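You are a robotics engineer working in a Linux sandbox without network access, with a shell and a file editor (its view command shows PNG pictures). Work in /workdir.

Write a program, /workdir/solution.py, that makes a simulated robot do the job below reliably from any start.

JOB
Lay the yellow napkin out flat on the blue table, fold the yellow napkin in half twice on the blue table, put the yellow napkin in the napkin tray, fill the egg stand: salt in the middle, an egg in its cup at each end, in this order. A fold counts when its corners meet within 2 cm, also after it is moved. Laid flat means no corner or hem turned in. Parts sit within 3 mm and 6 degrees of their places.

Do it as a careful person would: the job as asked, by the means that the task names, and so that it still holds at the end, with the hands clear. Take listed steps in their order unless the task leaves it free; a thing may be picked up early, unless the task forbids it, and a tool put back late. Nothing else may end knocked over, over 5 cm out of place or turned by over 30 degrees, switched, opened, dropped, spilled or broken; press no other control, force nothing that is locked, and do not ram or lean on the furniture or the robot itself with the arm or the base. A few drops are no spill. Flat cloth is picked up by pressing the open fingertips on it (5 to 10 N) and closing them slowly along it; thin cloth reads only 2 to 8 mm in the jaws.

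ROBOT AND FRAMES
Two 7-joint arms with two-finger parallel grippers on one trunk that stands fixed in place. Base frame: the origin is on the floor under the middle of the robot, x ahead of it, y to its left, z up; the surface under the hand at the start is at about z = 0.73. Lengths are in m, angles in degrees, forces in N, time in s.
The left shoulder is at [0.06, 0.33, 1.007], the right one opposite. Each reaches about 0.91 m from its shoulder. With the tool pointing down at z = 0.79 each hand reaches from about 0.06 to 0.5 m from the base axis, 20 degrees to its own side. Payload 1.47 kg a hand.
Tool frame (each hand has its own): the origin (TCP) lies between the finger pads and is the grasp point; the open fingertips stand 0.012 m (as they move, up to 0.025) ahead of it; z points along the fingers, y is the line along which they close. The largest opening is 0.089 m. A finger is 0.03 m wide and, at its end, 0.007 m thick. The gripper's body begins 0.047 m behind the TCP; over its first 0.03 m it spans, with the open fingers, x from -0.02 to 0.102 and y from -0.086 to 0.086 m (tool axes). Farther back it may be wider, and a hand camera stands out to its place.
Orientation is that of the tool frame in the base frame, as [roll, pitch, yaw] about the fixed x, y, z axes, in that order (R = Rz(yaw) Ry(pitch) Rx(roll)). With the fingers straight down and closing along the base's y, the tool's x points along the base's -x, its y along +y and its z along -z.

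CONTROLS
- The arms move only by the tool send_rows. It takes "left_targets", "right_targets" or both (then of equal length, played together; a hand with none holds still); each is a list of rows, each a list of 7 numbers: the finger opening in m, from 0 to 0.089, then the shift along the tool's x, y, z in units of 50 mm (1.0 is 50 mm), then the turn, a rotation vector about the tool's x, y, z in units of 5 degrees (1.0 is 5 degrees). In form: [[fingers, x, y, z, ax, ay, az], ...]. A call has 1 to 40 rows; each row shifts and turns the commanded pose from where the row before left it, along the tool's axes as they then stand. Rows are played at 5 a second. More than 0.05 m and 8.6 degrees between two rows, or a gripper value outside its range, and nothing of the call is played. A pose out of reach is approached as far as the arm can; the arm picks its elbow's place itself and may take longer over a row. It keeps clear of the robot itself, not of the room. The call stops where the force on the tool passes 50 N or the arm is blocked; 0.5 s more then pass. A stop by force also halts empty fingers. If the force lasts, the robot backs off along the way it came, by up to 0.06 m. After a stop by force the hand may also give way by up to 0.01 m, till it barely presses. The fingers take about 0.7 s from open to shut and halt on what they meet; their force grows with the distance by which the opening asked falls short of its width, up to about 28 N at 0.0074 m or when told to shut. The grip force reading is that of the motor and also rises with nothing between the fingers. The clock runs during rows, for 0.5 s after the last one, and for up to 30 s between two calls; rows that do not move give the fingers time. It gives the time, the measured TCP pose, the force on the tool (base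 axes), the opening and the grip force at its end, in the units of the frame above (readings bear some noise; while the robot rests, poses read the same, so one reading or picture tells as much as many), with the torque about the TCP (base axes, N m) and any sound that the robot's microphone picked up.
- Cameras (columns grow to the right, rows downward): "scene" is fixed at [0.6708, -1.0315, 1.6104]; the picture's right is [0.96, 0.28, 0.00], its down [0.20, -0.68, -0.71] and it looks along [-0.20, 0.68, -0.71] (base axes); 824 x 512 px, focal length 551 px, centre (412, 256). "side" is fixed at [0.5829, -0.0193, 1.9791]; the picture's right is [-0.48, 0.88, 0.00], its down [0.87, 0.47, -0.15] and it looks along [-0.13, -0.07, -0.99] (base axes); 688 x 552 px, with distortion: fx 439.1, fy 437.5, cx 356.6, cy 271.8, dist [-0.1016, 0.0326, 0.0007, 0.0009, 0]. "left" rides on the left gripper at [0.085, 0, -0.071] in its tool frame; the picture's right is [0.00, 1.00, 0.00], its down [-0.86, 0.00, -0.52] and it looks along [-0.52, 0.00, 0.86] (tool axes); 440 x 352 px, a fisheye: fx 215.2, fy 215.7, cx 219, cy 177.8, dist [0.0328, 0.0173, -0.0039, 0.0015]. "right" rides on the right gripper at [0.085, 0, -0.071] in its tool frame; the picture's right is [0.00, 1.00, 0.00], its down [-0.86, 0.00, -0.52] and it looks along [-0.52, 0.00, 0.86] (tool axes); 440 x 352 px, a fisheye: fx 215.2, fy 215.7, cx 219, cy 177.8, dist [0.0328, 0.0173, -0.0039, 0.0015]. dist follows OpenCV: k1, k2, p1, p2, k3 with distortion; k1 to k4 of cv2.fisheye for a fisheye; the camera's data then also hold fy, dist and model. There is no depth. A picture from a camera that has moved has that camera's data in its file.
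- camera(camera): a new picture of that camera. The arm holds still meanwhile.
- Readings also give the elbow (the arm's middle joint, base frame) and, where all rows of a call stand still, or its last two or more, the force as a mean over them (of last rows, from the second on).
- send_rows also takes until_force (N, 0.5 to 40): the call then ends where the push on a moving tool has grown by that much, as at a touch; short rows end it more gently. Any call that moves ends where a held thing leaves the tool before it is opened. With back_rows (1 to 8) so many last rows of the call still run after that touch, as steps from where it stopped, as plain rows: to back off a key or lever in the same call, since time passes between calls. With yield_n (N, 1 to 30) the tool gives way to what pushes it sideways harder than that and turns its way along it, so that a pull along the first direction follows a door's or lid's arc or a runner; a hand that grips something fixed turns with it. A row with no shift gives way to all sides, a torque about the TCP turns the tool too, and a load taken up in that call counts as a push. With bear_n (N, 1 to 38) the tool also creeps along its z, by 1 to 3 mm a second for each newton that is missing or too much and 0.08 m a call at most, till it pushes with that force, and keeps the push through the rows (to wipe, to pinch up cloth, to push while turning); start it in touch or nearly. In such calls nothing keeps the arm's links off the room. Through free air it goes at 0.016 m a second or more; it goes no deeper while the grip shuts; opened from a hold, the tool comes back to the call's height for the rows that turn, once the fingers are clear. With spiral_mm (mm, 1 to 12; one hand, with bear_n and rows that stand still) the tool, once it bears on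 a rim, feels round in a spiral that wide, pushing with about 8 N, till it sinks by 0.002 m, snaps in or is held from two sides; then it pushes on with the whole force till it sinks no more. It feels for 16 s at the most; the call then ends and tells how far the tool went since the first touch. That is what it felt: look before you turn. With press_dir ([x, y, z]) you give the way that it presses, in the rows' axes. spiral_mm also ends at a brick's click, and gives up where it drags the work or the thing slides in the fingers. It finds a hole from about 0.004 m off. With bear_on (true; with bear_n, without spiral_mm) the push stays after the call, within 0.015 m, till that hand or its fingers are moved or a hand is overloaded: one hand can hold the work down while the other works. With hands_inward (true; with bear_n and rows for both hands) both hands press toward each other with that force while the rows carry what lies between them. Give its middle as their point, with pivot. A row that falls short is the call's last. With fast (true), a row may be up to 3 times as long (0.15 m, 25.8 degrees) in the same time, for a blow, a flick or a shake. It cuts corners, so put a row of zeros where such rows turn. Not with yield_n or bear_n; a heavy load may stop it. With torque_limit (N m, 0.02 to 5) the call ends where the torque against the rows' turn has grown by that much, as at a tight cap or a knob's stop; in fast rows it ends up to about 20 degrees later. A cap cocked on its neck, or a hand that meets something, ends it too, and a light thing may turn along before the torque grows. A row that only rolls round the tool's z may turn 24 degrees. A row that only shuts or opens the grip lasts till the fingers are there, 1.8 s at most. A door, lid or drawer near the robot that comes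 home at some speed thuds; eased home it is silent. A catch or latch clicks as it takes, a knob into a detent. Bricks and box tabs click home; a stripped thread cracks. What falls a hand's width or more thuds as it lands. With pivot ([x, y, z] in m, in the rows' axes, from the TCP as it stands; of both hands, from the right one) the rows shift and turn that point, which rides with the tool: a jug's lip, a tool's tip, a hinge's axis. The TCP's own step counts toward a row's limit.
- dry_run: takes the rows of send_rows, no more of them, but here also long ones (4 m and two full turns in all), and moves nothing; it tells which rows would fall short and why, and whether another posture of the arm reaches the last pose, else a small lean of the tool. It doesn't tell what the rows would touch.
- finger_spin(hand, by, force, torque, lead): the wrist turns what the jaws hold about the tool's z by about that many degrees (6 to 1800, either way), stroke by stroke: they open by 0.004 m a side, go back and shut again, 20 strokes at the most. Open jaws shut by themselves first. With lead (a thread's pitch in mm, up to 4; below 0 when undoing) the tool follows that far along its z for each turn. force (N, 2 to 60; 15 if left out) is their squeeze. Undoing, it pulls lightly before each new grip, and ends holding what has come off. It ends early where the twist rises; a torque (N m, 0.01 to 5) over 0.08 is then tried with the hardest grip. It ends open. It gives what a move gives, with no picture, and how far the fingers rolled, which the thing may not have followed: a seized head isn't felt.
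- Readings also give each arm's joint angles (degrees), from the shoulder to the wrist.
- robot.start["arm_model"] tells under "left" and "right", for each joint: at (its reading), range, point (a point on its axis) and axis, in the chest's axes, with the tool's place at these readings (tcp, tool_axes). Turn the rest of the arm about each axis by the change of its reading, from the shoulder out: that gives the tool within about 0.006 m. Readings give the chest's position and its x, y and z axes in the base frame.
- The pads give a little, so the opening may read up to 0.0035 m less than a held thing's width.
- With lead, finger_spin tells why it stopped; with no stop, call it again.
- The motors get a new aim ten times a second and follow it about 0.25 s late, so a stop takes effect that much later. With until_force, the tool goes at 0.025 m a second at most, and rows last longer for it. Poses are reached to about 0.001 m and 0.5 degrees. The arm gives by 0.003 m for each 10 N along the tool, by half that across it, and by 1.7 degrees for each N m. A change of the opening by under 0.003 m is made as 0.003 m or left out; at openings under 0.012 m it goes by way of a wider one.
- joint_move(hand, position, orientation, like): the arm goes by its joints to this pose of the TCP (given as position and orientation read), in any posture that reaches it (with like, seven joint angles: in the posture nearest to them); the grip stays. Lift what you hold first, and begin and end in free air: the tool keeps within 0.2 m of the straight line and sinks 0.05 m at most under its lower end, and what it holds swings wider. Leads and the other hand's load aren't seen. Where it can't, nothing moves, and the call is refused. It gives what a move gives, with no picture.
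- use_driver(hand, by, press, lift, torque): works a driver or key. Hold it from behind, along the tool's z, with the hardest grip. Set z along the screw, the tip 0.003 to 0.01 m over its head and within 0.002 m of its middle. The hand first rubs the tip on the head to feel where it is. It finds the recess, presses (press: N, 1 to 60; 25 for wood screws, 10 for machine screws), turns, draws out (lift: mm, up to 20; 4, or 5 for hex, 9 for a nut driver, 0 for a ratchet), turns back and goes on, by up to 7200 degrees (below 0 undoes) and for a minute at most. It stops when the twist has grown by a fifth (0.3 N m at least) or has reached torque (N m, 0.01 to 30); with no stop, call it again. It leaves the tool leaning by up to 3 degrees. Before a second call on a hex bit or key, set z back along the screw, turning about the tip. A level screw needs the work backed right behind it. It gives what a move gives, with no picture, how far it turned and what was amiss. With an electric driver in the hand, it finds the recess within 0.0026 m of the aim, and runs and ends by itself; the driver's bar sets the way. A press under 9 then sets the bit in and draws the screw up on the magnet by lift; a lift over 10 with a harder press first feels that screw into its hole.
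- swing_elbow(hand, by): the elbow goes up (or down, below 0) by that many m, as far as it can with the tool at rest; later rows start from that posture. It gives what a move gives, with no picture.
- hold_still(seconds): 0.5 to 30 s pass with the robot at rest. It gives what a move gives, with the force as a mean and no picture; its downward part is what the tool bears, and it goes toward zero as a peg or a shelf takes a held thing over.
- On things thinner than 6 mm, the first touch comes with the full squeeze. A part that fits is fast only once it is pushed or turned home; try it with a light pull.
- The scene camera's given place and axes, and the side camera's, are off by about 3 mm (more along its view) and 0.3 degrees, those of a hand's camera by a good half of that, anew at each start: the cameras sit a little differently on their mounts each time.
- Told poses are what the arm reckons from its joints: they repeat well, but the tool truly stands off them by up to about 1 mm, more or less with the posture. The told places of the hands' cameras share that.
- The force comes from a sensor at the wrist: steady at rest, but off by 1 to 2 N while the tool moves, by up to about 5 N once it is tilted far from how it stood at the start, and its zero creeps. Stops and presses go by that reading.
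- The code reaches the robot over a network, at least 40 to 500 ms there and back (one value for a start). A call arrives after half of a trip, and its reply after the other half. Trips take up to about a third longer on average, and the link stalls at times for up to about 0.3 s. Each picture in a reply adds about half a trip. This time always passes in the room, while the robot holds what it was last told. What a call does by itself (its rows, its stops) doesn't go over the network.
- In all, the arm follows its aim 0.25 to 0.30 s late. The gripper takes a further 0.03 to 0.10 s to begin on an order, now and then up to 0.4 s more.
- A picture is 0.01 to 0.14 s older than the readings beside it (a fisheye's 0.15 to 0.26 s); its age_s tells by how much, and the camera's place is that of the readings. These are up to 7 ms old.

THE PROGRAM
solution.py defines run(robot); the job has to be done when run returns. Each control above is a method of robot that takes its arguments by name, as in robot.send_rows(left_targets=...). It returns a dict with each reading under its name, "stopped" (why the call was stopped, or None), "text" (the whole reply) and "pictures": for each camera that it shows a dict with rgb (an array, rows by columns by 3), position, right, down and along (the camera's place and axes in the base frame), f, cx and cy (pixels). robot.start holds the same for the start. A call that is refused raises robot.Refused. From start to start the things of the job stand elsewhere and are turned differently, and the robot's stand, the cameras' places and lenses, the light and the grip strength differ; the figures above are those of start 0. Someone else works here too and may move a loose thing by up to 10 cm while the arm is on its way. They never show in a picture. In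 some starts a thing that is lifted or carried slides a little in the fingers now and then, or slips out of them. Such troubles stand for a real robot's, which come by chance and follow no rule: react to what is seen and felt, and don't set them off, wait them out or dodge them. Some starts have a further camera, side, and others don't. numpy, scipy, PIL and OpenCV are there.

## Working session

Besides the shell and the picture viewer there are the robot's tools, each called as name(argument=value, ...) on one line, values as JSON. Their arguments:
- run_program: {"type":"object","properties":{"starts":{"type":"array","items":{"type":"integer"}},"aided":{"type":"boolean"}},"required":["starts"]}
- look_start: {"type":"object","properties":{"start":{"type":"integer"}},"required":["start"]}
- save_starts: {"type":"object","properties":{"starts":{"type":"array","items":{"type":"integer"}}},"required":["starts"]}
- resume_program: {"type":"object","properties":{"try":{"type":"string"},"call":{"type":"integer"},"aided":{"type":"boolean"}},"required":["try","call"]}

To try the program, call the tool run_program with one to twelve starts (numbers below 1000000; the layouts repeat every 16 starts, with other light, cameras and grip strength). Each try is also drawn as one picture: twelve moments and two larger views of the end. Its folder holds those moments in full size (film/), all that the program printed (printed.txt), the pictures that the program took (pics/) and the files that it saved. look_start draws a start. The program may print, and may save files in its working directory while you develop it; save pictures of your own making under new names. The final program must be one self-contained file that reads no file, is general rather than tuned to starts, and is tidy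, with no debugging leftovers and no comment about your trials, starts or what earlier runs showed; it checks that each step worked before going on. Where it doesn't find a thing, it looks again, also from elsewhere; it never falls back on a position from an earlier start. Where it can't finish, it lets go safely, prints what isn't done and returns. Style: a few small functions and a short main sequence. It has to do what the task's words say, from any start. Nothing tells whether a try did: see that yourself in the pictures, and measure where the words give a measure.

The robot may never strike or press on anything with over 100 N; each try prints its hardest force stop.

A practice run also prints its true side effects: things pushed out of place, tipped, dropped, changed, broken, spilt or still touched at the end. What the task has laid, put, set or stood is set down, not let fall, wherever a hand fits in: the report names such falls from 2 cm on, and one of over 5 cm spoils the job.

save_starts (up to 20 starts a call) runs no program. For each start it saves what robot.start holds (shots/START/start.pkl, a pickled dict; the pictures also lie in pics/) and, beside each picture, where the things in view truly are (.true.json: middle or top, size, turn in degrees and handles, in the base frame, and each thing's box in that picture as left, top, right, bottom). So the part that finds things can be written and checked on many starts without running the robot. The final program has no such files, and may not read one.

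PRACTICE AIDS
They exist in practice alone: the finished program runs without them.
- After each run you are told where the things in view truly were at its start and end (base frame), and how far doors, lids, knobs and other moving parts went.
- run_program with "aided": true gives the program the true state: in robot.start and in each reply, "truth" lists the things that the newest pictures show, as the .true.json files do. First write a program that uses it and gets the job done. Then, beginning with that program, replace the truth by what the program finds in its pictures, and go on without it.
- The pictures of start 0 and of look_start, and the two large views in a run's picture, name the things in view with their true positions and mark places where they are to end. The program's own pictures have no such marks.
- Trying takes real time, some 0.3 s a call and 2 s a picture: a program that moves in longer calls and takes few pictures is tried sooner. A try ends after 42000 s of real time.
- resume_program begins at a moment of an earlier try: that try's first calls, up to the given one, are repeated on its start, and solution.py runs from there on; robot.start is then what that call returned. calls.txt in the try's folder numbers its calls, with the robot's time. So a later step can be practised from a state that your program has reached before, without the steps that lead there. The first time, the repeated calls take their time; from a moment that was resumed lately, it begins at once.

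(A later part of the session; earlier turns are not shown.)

```bash
cd /workdir && cat src/h_fold.py
```

```text
# ---------------------------------------------------------------- sliding and folding

QUARTER = (CLOTH / 2 + 0.005,) * 2
OVERHANG = 0.029                        # of the napkin's end beyond the table's edge, to be taken by its faces
SAG = 0.008                             # slack that keeps the hands from pulling against each other
DEPTHS = np.array([0.036, 0.021])       # of the left and right fingertips under that end


def swept(corners, goal, spin, bow=np.zeros(2)):
    """The places that these points pass as their middle goes to the goal, bowing aside, and they turn about it."""
    middle = corners.mean(0)
    return np.array([middle + share * (goal - middle) + np.sin(np.pi * share) * bow + (corners - middle) @ turn(UP, share * spin)[:2, :2].T
                     for share in np.linspace(0, 1, 7)])


def room_along(table, stages):
    return table.room(np.concatenate([resample(stage, 60) for stage in stages])).min()


def push(arms, table, spots, yaws, opening, floor=0.0):
    """Presses on the napkin and takes it along, each hand through its spots and yaws; False if the arms cannot."""
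    def pose(stage, height):
        return {h: tips_at(xy[stage], height, reaching(h, at(xy[stage], TABLE + TIPS + height), yaws[h][stage]), opening) for h, xy in spots.items()}
    path = [pose(stage, floor) for stage in range(7)]
    if not all(is_clear(table, leg) for leg in path) or not arms.can(pose(0, 0.12), *path[::2]):
        return False
    if arms.travel(pose(0, 0.12)) or not bear_down(arms, path[0], 4):
        return False
    sunk = {h: UP * (arms.position(h)[2] - path[0][h][0][2]) for h in spots}
    arms.move(*({h: (p + sunk[h], axes) for h, (p, axes, _) in leg.items()} for leg in path[1:]), step=0.015, bear_n=4)
    arms.move({'step': 0.015, **{h: (arms.position(h) + UP * 0.03,) for h in spots}}, {h: (arms.position(h) + UP * 0.11,) for h in spots})
    truth(arms, 'slid')
    return True


def slide(arms, table, outline, way, centre, spins):
    """Brings the napkin to this centre with both hands and turns it by one of the spins; gives that spin."""
    corners = outline.facing(-way)
    shift = (centre - corners.mean(0)) @ way
    for spin in spins:
        goal = centre + (max(0, table.front + 0.02 - swept(corners, centre, spin)[-1, :, 0].min()), 0)
        routes = [swept(corners, goal, spin, bow) for bow in sorted(np.mgrid[-0.09:0.04:0.03, -0.04:0.05:0.02].reshape(2, -1).T, key=np.linalg.norm)]
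        stages = max(routes, key=lambda route: min(0.012, room_along(table, route), route[..., 0].min() - table.front))
        depths = (0.6, 0.4) if spin < -30 else (0.7 if shift > 0 else 0.2,) * 2
        spots = {h: np.array([(1 - depth) * side, (1 - depth) * (1 - side), depth * (1 - side), depth * side]) @ stages
                 for h, depth, side in zip(HANDS, depths, (0.88, 0.12))}
        log('SLIDE', spin, goal - corners.mean(0))
        if push(arms, table, spots, {h: 180 * SIDE[h] + spin * np.linspace(-0.5, 0.5, 7) for h in HANDS}, 0.012):
            return spin
    raise Failed('there is no room to slide the napkin')


def choose_lane(table, patch, width, yaws):
    """The point on the table's front edge and the yaw from which a strip of this width has the most room."""
    def merit(lane):
        y, yaw = lane
        strip = box((table.front, y) + 0.12 * heading(yaw), (0.24, width), yaw)
        return min(0.025, table.room(resample(strip, 80)).min()) - 0.05 * abs(y - patch.centre[1]) - 0.0003 * abs(yaw)
    y, yaw = max(itertools.product(patch.centre[1] + np.linspace(-0.05, 0.05, 21), yaws), key=merit)
    return np.array([table.front, y]), yaw


class Hem(Bar):
    """Two pinches, with the cameras outward, near the ends of one hem."""
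    hang, back = CLOTH - HEM_BITE, ((0.234, 0.13), (0.185, 0.135))

    def __init__(self, grips, inset):
        super().__init__(grips)
        self.insets, self.steps = np.array([inset, inset]), (self.arching, self.landing)

    def arching(self, lower, yaw):
        """Poses that bring the held corners toward these two, high enough for the lower half not to be pushed."""
        middle = lower.mean(0) - 0.0015 * heading(yaw + 90)
        return [self.pose(middle + ahead * heading(yaw), height, yaw) for ahead, height in ((0.14, 0.128), (0.095, 0.1))]

    def landing(self, lower, yaw):
        """Poses that let the held corners down on these two and leave them."""
        end = lower.mean(0) + 0.024 * heading(yaw) - 0.0015 * heading(yaw + 90)
        return self.laying(end, yaw, -heading(yaw), ((0.031, 0.037),), LOOSEN, 0.013)


class Clamps:
    """Both hands, pointing down and inward from the sides, with the napkin's overhanging end between their pads."""
    hands, yaw, insets = HANDS, 0.0, DEPTHS + 0.005
    hang, back = 0.32, ((0.214, 0.13), (0.165, 0.125), (0.12, 0.1), (0.08, 0.068))

    def __init__(self, front, sides, pitches):
        tips = sides - DEPTHS * (1, -1)
        self.front, self.pitches, self.steps = front, dict(zip(HANDS, pitches)), (self.landing,)
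        self.middle, self.span = np.array([front - 0.02, tips.mean()]), tips[0] - tips[1] - 0.02

    def hand_pose(self, hand, middle, height, yaw, opening, out):
        """A hand with the tip of its lower pad so high and so far out; it leans back when it is high in front of the table."""
        lean = 40 * ramp(self.front - middle[0], -0.04, 0.03) * ramp(height, 0.05, 0.15)
        pitch = self.pitches[hand] - 10 * (hand == 'left' and out < 0.06) * ramp(height, -0.012, 0.006)
        axes = turn(UP, yaw) @ turn((0, 1, 0), lean) @ turn((SIDE[hand], 0, 0), pitch - 90) @ down(180)
        tip = at(middle + SIDE[hand] * (self.span / 2 + out) * heading(yaw + 90), TABLE + height)
        return tip - (TIPS - 0.014 * (opening / OPEN) ** 3) * axes[:, 2] + SIDE[hand] * opening / 2 * axes[:, 1], axes, opening

    def pose(self, middle, height, yaw, opening=0.0, out=0.0):
        return {h: self.hand_pose(h, middle, height, yaw, opening, out) for h in HANDS}

    def taking(self):
        """Poses that bring the lower fingers down beside the end, one after the other in under it, and shut the upper ones on it."""
        beside, rising = (0.02, 0.05, 0.055), (-0.008, 0.045, 0.01)
        stages = ((beside, (-0.044, 0.08, 0.06), (-0.044, 0.085, 0.018), rising, rising),
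                  (beside, (-0.026, 0.056, 0.04), (-0.026, 0.056, 0.04), (-0.026, 0.056, 0.015), rising))
        low = [{h: self.hand_pose(h, self.middle - (back, 0), height, 0, opening, out)
                for h, back, (height, opening, out) in zip(HANDS, (0.005, 0.009), pair)} for pair in zip(*stages)]
        return [self.pose(self.middle + (0.02, 0), 0.09, 0, 0.05, 0.06), *low, *(self.pose(self.middle, 0.007, 0, opening) for opening in (0.035, 0))]

    def lifted(self):
        return self.pose(self.middle + (0.008, 0), 0.045, 0)

    def landing(self, lower, yaw):
        """Poses that let the held corners down on these two, going by the open side, and leave them."""
        end = lower[0] - (self.span / 2 + 0.041) * heading(yaw + 90) + 0.006 * heading(yaw)
        stages = (0.04, 0.03, 0, 0), (0.015, 0.018, 0, 0), (0, 0.016, 0, 0), (0, 0.016, 0.02, 0), (0, 0.018, 0.02, 0.03), (0, 0.035, 0.02, 0.052), (0, 0.12, 0.02, 0.052)
        return [self.pose(end + ahead * heading(yaw), height, yaw, opening, out) for ahead, height, opening, out in stages]


def doubling(bar, edge, yaw, out):
    """Where the free end comes to lie, and the poses that hang it so far out over the table's edge, drag it there and turn back."""
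    way, skew = heading(yaw), bar.span / 2 * abs(np.sin(np.radians(yaw)))
    end, start = edge + (0.03 + skew) * way, edge - (out + skew) * way
    forth = [(start, bar.hang + 0.01), (start, 0.18 if out > 0 else bar.hang), (end + 0.02 * way, 0.15 if out > 0 else bar.hang - 0.04)]
    back = [(end + ahead * way, height) for ahead, height in bar.back]
    return end, [bar.pose(xy, height, yaw) for xy, height in forth + back]


def lower_corners(bar, end, yaw):
    return end + np.outer((bar.span / 2 + bar.insets) * (1, -1), heading(yaw + 90))


def near_corners(arms, table, expected, way, within):
    """Both near corners, each seen by the hand beside it; one that is not seen is placed by the other."""
    seen = [near_corner(arms, table, h, xy, way, within) for h, xy in zip(HANDS, expected)]
    log('corners', *seen, 'expected', np.array(expected))
    shifts = [xy - place for xy, place in zip(seen, expected) if xy is not None]
    return expected + np.array(shifts) if shifts else None


def double(arms, table, bar, over, edge, yaw, out):
    """Hangs the napkin from the bar, lays its lower half down and the upper half back on it, corner on corner."""
    start = doubling(bar, edge, yaw, out)[1][0]
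    arms.move(*lifting(bar, over, edge, yaw, bar.hang)[:-1], start, step=0.04)
    truth(arms, 'hung')
    log('hung', *(arms.state[h + '_force'] for h in HANDS))
    posture(arms, 'hung')
    if isinstance(bar, Hem):
        stretch(arms, bar, np.mean([p + TIPS * axes[:, 2] for p, axes, _ in start.values()], 0)[:2], bar.hang + 0.01, yaw, bar.span + 0.025)
    end, legs = doubling(bar, edge, yaw, out)
    lower, aim = lower_corners(bar, end, yaw), yaw
    for step in bar.steps:
        arms.move(*legs, {'rows': 2}, step=0.035)
        seen = near_corners(arms, table, lower, heading(aim), 0.04 if step == bar.landing else 0.06)
        truth(arms, 'look' if step == bar.landing else 'early')
        lower = lower if seen is None else seen
        aim = np.clip(bearing(lower[0] - lower[1]) - 90, yaw - 9, yaw + 9)
        legs = step(lower, aim)
    lay(arms, legs)
    truth(arms, 'released')
    shot(arms, 'left', 'afterleft'), shot(arms, 'right', 'afterright')


def hem_between(table, corners, inset):
    """The pinches for the hem between these two corners, the left one first; None if the hands have no room there."""
    along = unit(corners[1] - corners[0])
    sites = [Site(0, xy + SIDE[h] * inset * along, normal(along), 1.0, 1.0) for h, xy in zip(HANDS, corners)]
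    grips = [grip for h, site in zip(HANDS, sites) for _, grip in grips_at(table, h, site, HEM_BITE) if abs(grip.yaw) > 200]
    return Hem(grips, inset) if len(grips) == 2 else None


def plan_first_fold(arms, table, outline, corners, edge, yaw):
    """The pinches and the distance in front of the table with which the arms can fold from this hem; None if they cannot."""
    for inset, out in itertools.product((0.018, 0.025), (0.04, 0.02, -0.02)):
        bar = hem_between(table, corners, inset)
        if bar:
            end, legs = doubling(bar, edge, yaw, out)
            legs += [leg for step in bar.steps for leg in step(lower_corners(bar, end, yaw), yaw)]
            if bar.can(arms, table, lifting(bar, outline.middle, edge, yaw, bar.hang) + legs):
                return bar, out


def fold_first(arms, table, patch, outline):
    """Folds the flat napkin in half, with its crease on the far side, or else slides it to where the hands get at its near hem."""
    corners, lane = outline.facing(-patch.away), choose_lane(table, patch, CLOTH, range(-12, 13, 4))
    plan = plan_first_fold(arms, table, outline, corners, *lane)
    if not plan or not approach(arms, patch, plan[0]):
        skew = wrapped(bearing(corners[0] + corners[3] - corners[1] - corners[2]) - 90 - patch.yaw)
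        slide(arms, table, outline, patch.away, patch.point(0.01, 0), [-skew, 0])
        return
    bar, out = plan
    seen = near_corners(arms, table, corners[:2], heading(bar.yaw), 0.04)
    if seen is not None and np.abs(seen - corners[:2]).max() < 0.03:
        bar = hem_between(table, seen, bar.insets[0]) or bar
        mark(outline, bar)
        log('FOLD out', out, 'lane', *lane, 'span', bar.span)
        truth(arms, 'before')
        if not pinch(arms, bar):
            double(arms, table, bar, outline.middle, *lane, out)


def front_edge(view, rough):
    """The x of the table's front edge, from a view whose camera stood behind it; the blue's blur reaches a little beyond it."""
    near = np.abs(view.xy[:, 0, 0] - rough) < 0.02
    blue = np.exp(view.light - view.yellow)[near]
    bare = (np.abs(view.red + view.yellow)[near][-6:].max(0) < 0.16) & (blue[-6:].min(0) > 0.6)
    if near.sum() < 35 or bare.sum() < 100:
        return rough
    return view.xy[near, 0, 0][ndimage.gaussian_filter1d(np.diff(blue[:, bare].mean(1)), 1.5).argmax()] + 0.0035


def straightened(outline):
    """The corners of the half-folded napkin, the near left one first, as they would be if its near end did not droop."""
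    corners = outline.facing(-heading(0))
    return np.r_[corners[:1:-1] - (CLOTH + 0.004) * unit(corners[2:].sum(0) - corners[:2].sum(0)), corners[2:]]


def overhang(arms, table, patch, corners):
    """Slides the half-folded napkin square to the table's front edge, till its near end hangs over."""
    edge, _ = choose_lane(table, patch, CLOTH - 0.03, [0])
    spin = 90 - bearing(corners[0] + corners[3] - corners[1] - corners[2])
    turned = swept(corners, corners.mean(0), spin)[-1]
    stages = swept(corners, corners.mean(0) + edge - (OVERHANG + turned[0, 0], turned[:2, 1].mean()), spin)
    log('OVERHANG', spin, edge, stages[0])
    for depth in (0.28, 0.45):
        spots = {h: np.array([(1 - depth) * side, (1 - depth) * (1 - side), depth * (1 - side), depth * side]) @ stages for h, side in zip(HANDS, (0.88, 0.12))}
        if push(arms, table, spots, {h: 270 * SIDE[h] + spin * np.linspace(-0.5, 0.5, 7) for h in HANDS}, 0.012):
            return
    raise Failed("there is no room to slide the napkin over the table's edge")


def poise(arms, bar):
    """Brings the clamps over the napkin's end and swings the elbows till the arms can take it; False if they cannot."""
    above, *legs = bar.taking()
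    if arms.travel(above):
        return False
    arms.swing_elbow('left', 0.3)
    for by in (-0.06, -0.06, 0.3):
        posture(arms, 'above')
        if arms.can(*legs, bar.lifted(), step=0.012):
            return True
        arms.swing_elbow('right', by)
    return arms.can(*legs, bar.lifted(), step=0.012)


def plan_second_fold(arms, table, sides):
    """The flattest clamps, and the distance in front of the table, with which the arms can fold between these sides."""
    for pitches in ((48, 55), (48, 62), (48, 48), (55, 55), (55, 62), (62, 66)):
        bar = Clamps(table.front, sides, pitches)
        if all(is_clear(table, {h: leg[h]}) for leg in bar.taking() for h in HANDS) and poise(arms, bar):
            for out in (0.08, 0.06, 0.045, 0.03):
                end, legs = doubling(bar, bar.middle + (0.02, 0), 0, out)
                legs += bar.landing(lower_corners(bar, end, 0), 0)[2::3]
                if all(is_clear(table, {h: leg[h]}) for leg in legs for h in HANDS) and arms.can(*bar.taking(), *legs):
                    return bar, out
    raise Failed("there is no room to take the napkin at the table's edge")


def fold_second(arms, table, patch, outline):
    """Folds the half-folded napkin, whose crease is on the right, again, or else slides it to where its end can be taken."""
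    corners = straightened(outline)
    log('over', table.front - corners[:2, 0])
    if (np.abs(table.front - OVERHANG - corners[:2, 0]) > (0.007, 0.012)).any():
        return overhang(arms, table, patch, corners)
    across = outline.rim[np.abs(outline.rim[:, 0] - table.front - 0.015) < 0.01, 1]
    bar, out = plan_second_fold(arms, table, np.array([across.max() - 0.002, across.min() + 0.002]))
    log('FOLD out', out, bar.pitches, bar.middle, 'span', bar.span)
    above, beside, below, under, *rising, raised, shut = bar.taking()
    truth(arms, 'before')
    if not is_unmoved(arms, 'left', outline, corners[0] + (0.06, 0)):
        return
    stopped = arms.move(beside) or arms.move(below, under, step=0.006, until_force=15)
    posture(arms, 'under')
    log('under', *(arms.state[h + '_force'] for h in HANDS))
    stopped = stopped or arms.move(*rising, raised, {**shut, 'rows': 6}, {'rows': 1}, step=0.008)
    truth(arms, 'shut')
    log('shut', *(arms.state[h + '_force'] for h in HANDS))
    if stopped or len(holding(arms, HANDS)) < 2:
        arms.move(*[raised] * (not stopped), beside, above, step=0.02)
    else:
        bar.span -= SAG
        arms.move(bar.lifted(), step=0.015)
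        log('lift', *(arms.state[h + '_force'] for h in HANDS))
        peek(arms, HANDS, 'lift')
        double(arms, table, bar, bar.middle + (0.08, 0), bar.middle + (0.02, 0), 0, out)


def fold_in_half(arms, table, patch, outline, fold, folds):
    """Works at a fold till the napkin's outline is no longer that of so many folds; gives its outline then."""
    for attempt in range(5):
        table.front = front_edge(outline.view, table.front)
        fold(arms, table, patch, outline)
        outline = view_napkin(arms, table, patch.centre)
        if outline.misfit(folds) > 0.03:
            break
    return outline


def fold_twice(arms, table, patch, outline):
    """Folds the flat napkin toward the robot, turns its crease to the right and folds it again; gives its outline then."""
    outline = fold_in_half(arms, table, patch, outline, fold_first, 0)
    log('HALF', outline.misfit(1), outline.sides, outline.blunt)
    if outline.misfit(1) > 0.018:
        return outline
    slide(arms, table, outline, patch.away, patch.centre, (-85, -75, -60))
    return fold_in_half(arms, table, patch, view_napkin(arms, table, patch.centre), fold_second, 1)


def shake_out(arms, table, patch, outline):
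    """Opens a badly folded napkin by lifting its top layer alone, which a light pinch inside the near left corner takes."""
    for attempt in range(3):
        corner = outline.nearest(outline.middle + (-0.3, 0.3))
        inside = corner + 0.04 * unit(outline.middle - corner)
        sites = [Site(0, inside - 0.015 * way, way, 0.0, 0.0) for way in CIRCLE[::15]]
        choices = [(-cost, Bar([grip], patch.yaw), False) for site in sites for h in HANDS for cost, grip in grips_at(table, h, site, 0.026)]
        spread(arms, table, patch, outline, *choose_bar(arms, table, patch, outline, choices, False), force=4)
        outline = view_napkin(arms, table, patch.centre)
        log('UNFOLD', outline.misfit(1), outline.misfit(2))
        if min(outline.misfit(1), outline.misfit(2)) > 0.035:
            break
    return outline


def stagger(arms, outline):
    """How far inside the folded napkin's open corner, seen closely, the edges of its upper layers show."""
    corner, right, _, left = outline.facing(-heading(0))
    arms.travel({'right': aside('right', outline.middle), 'left': (at(corner + (-0.07, 0), 0.95), down(180))})
    view = Overhead(look_down(arms, corner + (0.01, 0), height=0.81), corner, 0.055, TABLE + 0.005, 0.0005)
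    arms.travel({'left': (at(arms.position('left'), 0.95),)}, {'left': aside('left', outline.middle)})
    inward = (view.xy - corner) @ np.c_[unit(right - corner), unit(left - corner)]
    cloth = morph((view.red + view.yellow > 0.25) & (np.abs(inward - 0.01).max(-1) < 0.025), cv2.MORPH_ERODE, 4)
    shade, stripe = (np.stack(np.gradient(ndimage.gaussian_filter(plane, 1.3))) for plane in (view.light, view.yellow))
    sudden = np.linalg.norm(shade - ndimage.median_filter(shade, (1, 15, 15)), axis=0)
    edges = cloth & (sudden - 0.5 * ndimage.maximum_filter(np.linalg.norm(stripe, axis=0), 3) > 0.01)
    note_close(arms, view, edges)
    return np.sort((inward[edges] - inward[cloth].min(0)).min(-1))[-40] + 0.002 if edges.sum() > 40 else 0.0


def is_neat(arms, outline):
    """Whether the napkin looks truly folded twice, by its outline and by the edges of its layers."""
    log('QUARTER', outline.misfit(2), outline.sides, outline.blunt)
    flaw = outline.misfit(2) + (0.7 * stagger(arms, outline) if outline.misfit(2) < 0.03 else 0)
    log('FLAW', flaw, 0.0235)
    return flaw < 0.0235


def fold_anew(arms, table, patch, outline):
    """Opens the napkin, however it lies, lays it flat and folds it twice, as far as that works; gives its outline."""
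    try:
        if min(outline.misfit(1), outline.misfit(2)) < 0.035:
            outline = shake_out(arms, table, patch, outline)
        return fold_twice(arms, table, patch, lay_flat(arms, table, patch, outline))
    except Failed as error:
        print(f'The folding is broken off: {error}')
        withdraw(arms, table)
        return view_napkin(arms, table, patch.centre)


def fold_napkin(arms, table, patch):
    """Folds the napkin, and anew while the folds are not true; gives its outline."""
    outline = view_napkin(arms, table, patch.centre)
    for attempt in range(3):
        outline = fold_anew(arms, table, patch, outline)
        if is_neat(arms, outline):
            return outline
    if outline.misfit(2) > 0.035:
        raise Failed('the napkin is not folded')
    print('The napkin is folded twice, but its corners may not meet within 2 cm.')
    return outline


# ---------------------------------------------------------------- stowing

TRAY_FLOOR = 0.233
TOW_BITE = 0.04
TRAIL = 0.135           # from the towing fingers to the part of the napkin that drags


def nudge(arms, table, outline, yaw, goal, spin, floor=0.0):
    """Slides and turns the folded napkin, whose closed corner points along this yaw, with the right hand alone."""
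    middle = outline.corners.mean(0)
    spots = swept(middle + np.outer((-0.015, 0.015), heading(yaw)), goal, spin)[:, 0]
    yaws = (yaw + spin / 2 + 90) % 180 - 270 + spin * np.linspace(-0.5, 0.5, 7)
    log('NUDGE', goal - middle, spin)
    return push(arms, table, {'right': spots}, {'right': yaws}, 0.055, floor)


def closed_corner(outline, yaw):
    """The folded napkin's corner that points about along this yaw, and the yaw of its diagonal."""
    corners = outline.corners
    corner = corners[np.argmax(corners @ heading(yaw))]
    return corner, yaw + wrapped(bearing(corner - corners.mean(0)) - yaw)


def entries(tray):
    """The yaws at which the napkin may be towed into the tray, each with its cost."""
    return [(wrapped(tray.yaw + 45 + 90 * k) + askew, abs(askew) * 2) for k in range(4) for askew in range(-18, 19, 6)]


def line_up(arms, table, outline, yaw):
    """Slides the folded napkin to where a nearly straight tow leads into the tray; gives its yaw there."""
    tray, middle, choices = table.one('tray'), outline.corners.mean(0), []
    for (entry, cost), bend, distance in itertools.product(entries(tray), range(-40, 41, 10), (0.3, 0.33, 0.36)):
        goal, spin = tray.xy - distance * heading(entry + bend * 0.6), wrapped(entry + bend - yaw)
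        cost += abs(bend) + 0.1 * abs(spin) + 50 * np.linalg.norm(goal - middle) + 500 * max(0, goal[0] - 0.62)
        choices.append((cost, goal, spin))

    def has_room(choice):
        _, goal, spin = choice
        stages = swept(box(middle, QUARTER, yaw + 45), goal, spin)
        return stages[-1, :, 0].min() > table.front + 0.01 and table.room(goal + 0.12 * heading(yaw + spin)) > 0.025 and room_along(table, stages[1:]) > 0.005
    for cost, goal, spin in itertools.islice(filter(has_room, sorted(choices, key=lambda choice: choice[0])), 8):
        log('LINE', cost, goal)
        if nudge(arms, table, outline, yaw, goal, spin):
            return yaw + spin
    return yaw


def towing(start, yaw, end, entry):
    """The fingers' places and the napkin's yaws as it is towed on a smooth curve from the start to the end."""
    t, a, b = np.linspace(0, 1, 21)[:, None], start - TRAIL * heading(yaw), end - TRAIL * heading(entry)
    third = np.linalg.norm(b - a) / 3
    trail = (1 - t) ** 3 * a + 3 * t * (1 - t) * ((1 - t) * (a + third * heading(yaw)) + t * (b - third * heading(entry))) + t ** 3 * b
    yaws = yaw + wrapped(bearing(np.gradient(trail, axis=0, edge_order=2).T) - yaw)
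    return trail + TRAIL * heading(yaws).T, yaws


def tow(arms, table, patch, outline, yaw):
    """Raises the folded napkin by the corner from which all its layers hang and tows it over the tray's rim; gives its yaw then."""
    (corner, yaw), tray = closed_corner(outline, yaw), table.one('tray')
    site, choices = Site(0, outline.nearest(corner), -heading(yaw), 1.0, 1.0), []
    for entry, cost in entries(tray):
        path, yaws = towing(site.xy + TOW_BITE * site.inward, yaw, tray.xy + (0.126 - TOW_BITE) * heading(entry), entry)
        choices += [(cost + np.abs(np.diff(yaws)).sum(), path, yaws, Bar([grip], yaw)) for _, grip in grips_at(table, 'right', site, TOW_BITE)]
    for cost, path, yaws, bar in sorted(choices, key=lambda choice: choice[0])[:16]:
        gone = np.r_[0, np.cumsum(np.linalg.norm(np.diff(path, axis=0), axis=1))]
        heights = np.minimum(0.09, np.minimum(0.03 + 1.5 * gone, 0.013 + 0.9 * (gone[-1] - gone)))
        legs = [bar.pose(*stage) for stage in zip(path[1:-1], heights[1:], yaws[1:])] + bar.laying(path[-1], yaws[-1], heading(yaws[-1]), (), LOOSEN, 0.008)
        if all(map(bar.can_turn, yaws, path)) and bar.can(arms, table, legs[:-5:2] + legs[-5:]):
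            mark(outline, bar)
            log('STOW', 'tray', tray.xy, tray.yaw, 'cost', cost, 'yaws', yaws[0], yaws[-1], 'final', wrapped(yaws[-1] - tray.yaw) % 90)
            if not (approach(arms, patch, bar) and is_unmoved(arms, 'right', outline, bar.middle)) or pinch(arms, bar):
                return yaw
            truth(arms, 'lifted')
            arms.move(*legs[:-6], step=0.025)
            lay(arms, legs[-6:])
            truth(arms, 'stowed')
            return yaws[-1]
    raise Failed('there is no room to tow the napkin into the tray')


def find_tray(arms, table, outline):
    """The tray: looked for anew while it is bare, and fitted by its rim in the napkin's view once the napkin covers it."""
    tray = table.one('tray')
    if tray.gap(outline.rim).min() > 0:
        table.survey(arms, {'right': ['tray']})
    else:
        vars(tray).update(vars(refine(outline.view, likeness(outline.view, 'tray') * table.on_top(outline.view.xy), tray)[1]))
    return table.one('tray')


def square_up(arms, table, outline, yaw, over):
    """Slides the folded napkin's open corner into the tray's corner and so far beyond, where the rim evens its layers."""
    tray, middle = table.one('tray'), outline.corners.mean(0)
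    spin = 45 - (yaw - tray.yaw) % 90
    sides = heading(yaw + np.array([-45, 45]))
    rim = (outline.rim - middle) @ sides
    reach = -rim[(rim < -0.045).all(1)].min(0)
    log('SQUARE', over, spin, reach, TRAY_FLOOR / 2 + (middle - tray.xy) @ heading(yaw + spin + np.array([-45, 45])) - reach)
    return nudge(arms, table, outline, yaw, tray.xy - heading(yaw + spin + np.array([-45, 45])) @ (TRAY_FLOOR / 2 + over - reach), spin, 0.006)


def stow(arms, table, patch, outline):
    """Puts the folded napkin in the tray and sees that it lies within the rim."""
    yaw, lined_up = -45, False
    for attempt in range(7):
        tray, yaw = find_tray(arms, table, outline), closed_corner(outline, yaw)[1]
        out = tray.gap(outline.rim).max()
        log('IN TRAY', out, 'yaw', yaw, (yaw - tray.yaw) % 90, outline.middle - tray.xy)
        if out < (-0.009 if attempt < 4 else 0):
            in_tray(arms, yaw)
            square_up(arms, table, outline, yaw, 0.008)
            in_tray(arms, yaw)
            return
        if out < 0.05:
            nudge(arms, table, outline, yaw, tray.xy, 45 - (yaw - tray.yaw) % 90, 0.006)
        elif lined_up or tray.gap(outline.rim).min() < 0:
            yaw = tow(arms, table, patch, outline, yaw)
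        else:
            yaw, lined_up = line_up(arms, table, outline, yaw), True
        outline = view_napkin(arms, table, arms.position('right')[:2], TABLE + 0.01)
    raise Failed('the napkin is not in the tray')
```

```bash
cd /workdir && cat dev/f2f.py && python3 dev/f2f.py 058 061 | cut -c1-220 && python3 dev/f1e.py 061 | cut -c1-220
```

```text
"""fold 2: all four corners relative to the left clamp's lower tip / final frame"""
import sys,re,ast,glob,numpy as np
def own(l): return np.array(ast.literal_eval(re.search(r'own=(\[\[.*?\]\])',l).group(1)))*1000
F=lambda v:''.join('%4.0f'%x for x in v); A=[]
print('before: NR,FR rel (front, left edge) | width shut | look: NL-seen FL-seen | drag NL FL | released rel. seen: NL FL NR FR | D')
for d in sorted(sum([glob.glob('runs/%s_start*'%a) for a in sys.argv[1:]],[])):
    L=open(d+'/log.txt').read().split('\n')
    fs=[i for i,l in enumerate(L) if 'FOLD out' in l and 'lane' in l]
    for n,(f,g) in enumerate(zip(fs,fs[1:]+[len(L)])):
        al=lambda key:[i for i in range(f,g) if key in L[i]]
        if len(al('TRUTH released'))!=2: continue
        H=own(L[al('TRUTH hung')[0]]); o=np.argsort(-H[:,2]); (NL,NR),(FL,FR)=(sorted(p,key=lambda j:-H[j,1]) for p in (o[:2],o[2:]))
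        B,S,Hu,K,R=[own(L[al('TRUTH '+k)[-1]]) for k in ('before','shut','hung','look','released')]
        k=al('TRUTH look')[-1]; v=[float(x)*1000 for x in re.findall(r'-?\d+\.\d+',L[k-1].split('expected')[0])[1:]]
        if len(v)!=4: continue
        seen=np.reshape(v,(2,2)); u=(seen[0]-seen[1])/np.linalg.norm(seen[0]-seen[1]); M=np.c_[[u[1],-u[0]],u]
        m=re.search(r'\[([-\d.]+), ([-\d.]+)\] span (\S+)',L[al('FOLD out')[-1]]); mx,my,sp=(float(x)*1000 for x in m.groups())
        edge=np.array([mx+20,my+sp/2+10+36,730])
        w=re.search(r'\]\] (\[.*\])',L[al(' tips ')[-1]]).group(1); w1=re.search(r'\]\] (\[.*\])',L[al(' tips ')[0]]).group(1)
        D=np.linalg.norm(R[:,None]-R,axis=-1).max(); rel=lambda p:np.r_[(p[:2]-seen[0])@M,p[2]-731]
        row=np.r_[B[NR]-edge,B[FR]-edge,rel(K[NL]),rel(K[FL]),rel(R[NL]),rel(R[FL]),rel(R[NR]),rel(R[FR]),D,n]
        A.append(row)
        print('%s %3s %d'%(d[5:8],d.split('start')[1],n),F(row[:3]),F(row[3:6]),'|',np.round(np.array(ast.literal_eval(w))[0]*1000,1),np.round(np.array(ast.literal_eval(w1))[0]*1000,1),'|',F(row[6:9]),F(row[9:12]),'|',*[F(row[12+3*j:15+3*j])+' ;' for j in range(4)],'%4.0f'%D,'%4.0f'%np.degrees(np.arctan2(-u[0],u[1])))
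A=np.array(A); G=A[A[:,-2]<30]
for f in (np.mean,np.std):
    row=f(G,0); print('D<30 n=%d '%len(G),F(row[:3]),F(row[3:6]),'|         |',F(row[6:9]),F(row[9:12]),'|',*[F(row[12+3*j:15+3*j])+' ;' for j in range(4)])
np.save('v/f2f.npy',A)
before: NR,FR rel (front, left edge) | width shut | look: NL-seen FL-seen | drag NL FL | released rel. seen: NL FL NR FR | D
058 144 0  -18 -10 -12  -14  -5 -22 | 1.2 2.0 |    6   1   2    1  -7   0 |    6   1   0 ;    1  -7   0 ;   -0  -6   2 ;   -2   0   0 ;    9    2
058 144 1  -26 -12   2   -6   0 -16 | 3.2 2.4 |    6   2   2    5  -2   2 |    6   2   0 ;    5  -1   0 ;   -5 -11   9 ;   19  -1   8 ;   27   -9
058 145 0  -24  -4   2  -22   4  -7 | 2.1 1.6 |    7   9   0    8   1   1 |    7   9   0 ;    8   4   1 ;    8   9  14 ;    3  12  12 ;   15   -5
058 145 2  -24   2   4  -20  -4   3 | 3.1 2.1 |   22 -22   4   19   2  15 |   21 -22   1 ;   17   0   0 ;   18   9  11 ;   19   4  11 ;   33    1
058 147 1  -14   0 -14    0 -18 -26 | 4.5 2.1 |   12   3   4    5   1  10 |   12   3   4 ;    5   2   8 ;    6  -2  14 ;   20 -13   3 ;   22    0
058 148 0  -22  -8  -3  -26  -1  -2 | 4.0 1.9 |   -2   1   0    0  -4   1 |   -2   1   0 ;   -3  -1   0 ;   -1   0  12 ;   -5   3  11 ;   12   -8
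058 149 0  -28 -13  -2  -20  -2 -17 | 2.7 2.0 |    7   3   7    7  -4  12 |    7   5   2 ;    7   1   2 ;   -1  -5   1 ;   -1  -3   0 ;   14    2
058 151 0  -22  -1  -1  -26  -3  -3 | 2.0 2.0 |   24  -3   7   10  -1  13 |   24  -3   6 ;   10   0   9 ;   13   6   9 ;    7   8   9 ;   20    5
058 152 1  -24 -39   4  -28  -1 -11 | 2.0 1.7 |   17  -7   0   20   6  18 |   17  -7   0 ;   16  10  10 ;    4 -37  10 ;   -5   4   3 ;   49   -2
058 152 2  -20 -20   5  -22  -4 -16 | 1.7 1.7 |    2   5   0   -1  -2   1 |    2   5   0 ;   -2  -1   2 ;    7 -15   9 ;   -8   1   5 ;   23  -19
058 154 0  -18 -18  11  -26  -2  -8 | 2.1 2.1 |    8   7   9   -6 -30   0 |    7   9   9 ;   -6 -27  -1 ;   13 -21   6 ;    6   2   7 ;   40  -17
058 154 2  -26  -2   8  -10  -3 -15 | 4.6 2.1 |    7 -19   3    6  -1   9 |    6 -19   0 ;    6   1   4 ;   12  10  18 ;   16   1   2 ;   34   -3
058 155 0  -30  -4 -11  -20   3 -19 | 1.6 2.1 |    8   2   8    6  -7   3 |    8   4   0 ;    5  -4   0 ;   -1  -1   5 ;   -1   6   0 ;   12   -0
058 155 1   -4   1  14  -24  -4 -18 | 2.1 2.1 |    7   2   5    6 -23   8 |    7   3   0 ;    5 -23   4 ;   26  -3  27 ;    2   3   8 ;   37   -3
058 155 2  -34 -16  -1  -26  -1 -19 | 2.3 2.1 |   28 -10   9   12  -1  11 |   31  -7   1 ;   12   1   1 ;   -3 -11   6 ;    0   3   4 ;   35    0
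058 155 3  -24  -9  -3  -24  -1   0 | 4.7 2.1 |   15  -6   0   22   3  18 |   13  -5   0 ;   18   6   9 ;    5   1  12 ;    3   3  12 ;   18    2
058 156 0  -20 -14   8  -30   5   4 | 1.6 9.0 |   22  21   1    9   9   0 |   21  21   0 ;    7  10   0 ;    1  -2  14 ;   -2  10  13 ;   33   -4
058 156 1  -16  -2 -10  -12  -6 -12 | 2.9 1.6 |    3   2   1   -7 -28   4 |    2   2   2 ;   -7 -28   2 ;   14   9  18 ;   11   2   8 ;   45   -3
058 156 2  -24 -11  -1  -22   6  -5 | 4.5 1.9 |    7   4   3    9   0   5 |    8   6   0 ;    6   2   0 ;    6   8   8 ;    5  10   7 ;   11   -1
058 157 1  -16 -23  17  -24   3   2 | 2.0 1.5 |    6 -19   0    8   1   9 |    6 -19   0 ;    5   3   6 ;   10 -12  15 ;    4  13   8 ;   33   -3
058 159 0  -28 -10  -7  -12  -4 -23 | 2.4 2.0 |   15   4   0   11  -1   9 |   15   4   0 ;   11   1   5 ;   19   3  12 ;    0   8   0 ;   23   -4
058 159 3  -12 -23   1  -20  -0  -8 | 2.0 2.0 |    8   5   2    8  -5  12 |    8   9   0 ;    7  -3  10 ;   13 -29   8 ;   -2   2  12 ;   39   -3
061 193 0  -26  -2  -3  -28  -1  -4 | 1.9 1.9 |    7   6   6    5   2   5 |    7   8   1 ;    4   4   1 ;    0   2  10 ;    1   8  13 ;   13   -0
061 194 0  -14 -11  -1  -24   2  -3 | 1.9 1.9 |    8   7   0    2  -3   5 |    8   7   0 ;    1  -2   0 ;   15  -8   4 ;   -0   7   1 ;   21   -4
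061 195 0  -30 -17  -1  -14  -1 -15 | 2.1 2.1 |    6   5  11  -10 -53   0 |    6   9   8 ;  -11 -50   0 ;   -7 -13   0 ;   21   2  12 ;   63  -12
061 197 0  -26  -3  10  -22  -1  -4 | 2.0 2.0 |   10   8   4   -5  -6   1 |    9   9   0 ;   -5  -6   0 ;    3   5  14 ;    0   3   1 ;   21   -1
061 198 0  -22 -19   2  -18  -1 -18 | 2.0 2.0 |    8   6  11    6   2   2 |    8   9   8 ;    4   2   0 ;   -2 -10   3 ;    0   3   0 ;   22   -5
061 200 0  -22 -15   5  -20  -1 -14 | 2.0 2.0 |    7   8  11   -4  -1   0 |    8  10  10 ;   -4  -0   2 ;   -7 -11  14 ;    3   6   5 ;   26   -9
061 201 0  -26 -13   4  -24  -4  -1 | 2.0 1.5 |    2   4   0   -1  -1   0 |    2   4   0 ;   -2  -1   0 ;   -0  -4   6 ;    3   2  11 ;   12   -2
061 206 0  -24  -2   2  -22  -6 -14 | 2.4 2.0 |   15   3   8   13   2   9 |   15   5   0 ;   14   3   0 ;    7   5   6 ;    5  -2   8 ;   15    4
061 207 0  -26 -15  15  -24  -6  -3 | 2.0 2.0 |   22   4   7    9  -1   6 |   22   6   0 ;    9  -0   0 ;    9   5   9 ;    2   3   2 ;   20   -4
D<30 n=20   -23  -9  -1  -20  -2 -11 |         |    9   4   4    5  -1   5 |    9   5   2 ;    5   0   2 ;    4  -1   9 ;    3   3   5 ;
D<30 n=20     4   6   7    7   5   8 |         |    6   3   4    6   3   5 |    6   4   3 ;    6   3   3 ;    7   7   4 ;    7   5   5 ;
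per side (L|R): held-corner z before; lower z at look; seen-true lower(along); tips-lower(look); lower drag(along,lat); held-tips; top-lower (along,lat,z top,z low); after slide top-lower
061 193 0 |   0  12  10 ;  -3  22 ;  -2   1 -23 ;   1  -2   8   9 ;   3  -0 |  11   0   9 ;  -3  20 ;  -0   1 -18 ;   2  -1  12   9 ;   3  -0
061 194 0 |   7   4   0 ;  -0  24 ;  -0   1 -28 ;  -4  -5  11   0 ;  -3  -5 |   0   0   3 ;   0  24 ;  -6  -1 -18 ;  12   8   1   3 ;  13   8
061 195 0 |   0   0   0 ;   2  25 ;  -0   1 -21 ;   4   6   1   0 ;   5   7 |   0   5   0 ;  -2  22 ;  -5  -2 -14 ;  13  -7   8   1 ;  13  -6
061 197 0 |   0   0   0 ;   0  24 ;  -2   1 -30 ;  -5 -16   0   0 ;  -5 -13 |   0   0   0 ;   2  26 ;   0   0 -25 ;   1  -3   9   0 ;   1  -2
061 198 0 |   0   1   9 ;  -1  23 ;  -3   4 -20 ;   6   2   4   7 ;   8   5 |   0   8   0 ;   1  25 ;  -7  -2 -16 ;  17   8   3   0 ;  16   9
061 200 0 |   0   0   0 ;  -1  23 ;   0   0 -22 ;   1  -6   1   0 ;   2  -7 |   0   9   0 ;   0  25 ;  -2  -1 -19 ;   8   7  20   0 ;  15   6
061 201 0 |   3   0   0 ;   2  25 ;   0   0 -21 ;   4  -2   4   0 ;   3  -2 |   0   3   9 ;  -3  20 ;  -2  -1 -16 ;   7  -4   1   9 ;   6  -4
061 202 0 |   0   0   8 ;  -1  23 ;   0   0 -14 ;   9   1   6   6 ;   8   1 |   1  15   0 ;   1  25 ;  -1  -2 -21 ;   6  -3   7   0 ;   7  -3
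061 204 0 |   9   4   4 ;  -5  19 ;   1  -0 -22 ;  -4  -7  18   6 ;  -2  -4 |   2   0  12 ;  -4  21 ;  -8  -0 -18 ;  11  -2   7  13 ;   9  -0
061 206 0 |   0   0   7 ;  -3  21 ; -10   0 -27 ;   4   2   2   3 ;   4   2 |   5   4   4 ;  -6  18 ;   0   0 -20 ;  -2  -0   2   2 ;  -3   2
061 207 0 |   0   2   0 ;  -1  23 ;   0   0 -17 ;   6  -9   1   0 ;   7  -9 |   7  13   6 ;  -2  22 ;   0   0 -15 ;   7  -1  20   8 ;   7   0
median    |   0   0   0 ;  -1  23 ;  -0   0 -22 ;   4  -2   4   0 ;   3  -2 |   0   4   3 ;  -2  22 ;  -2  -1 -18 ;   7  -1   7   2 ;   7  -0
sd        |   3   3   4 ;   2   2 ;   3   1   5 ;   4   6   5   3 ;   4   6 |   4   5   4 ;   2   2 ;   3   1   3 ;   5   5   7   5 ;   6   5
```

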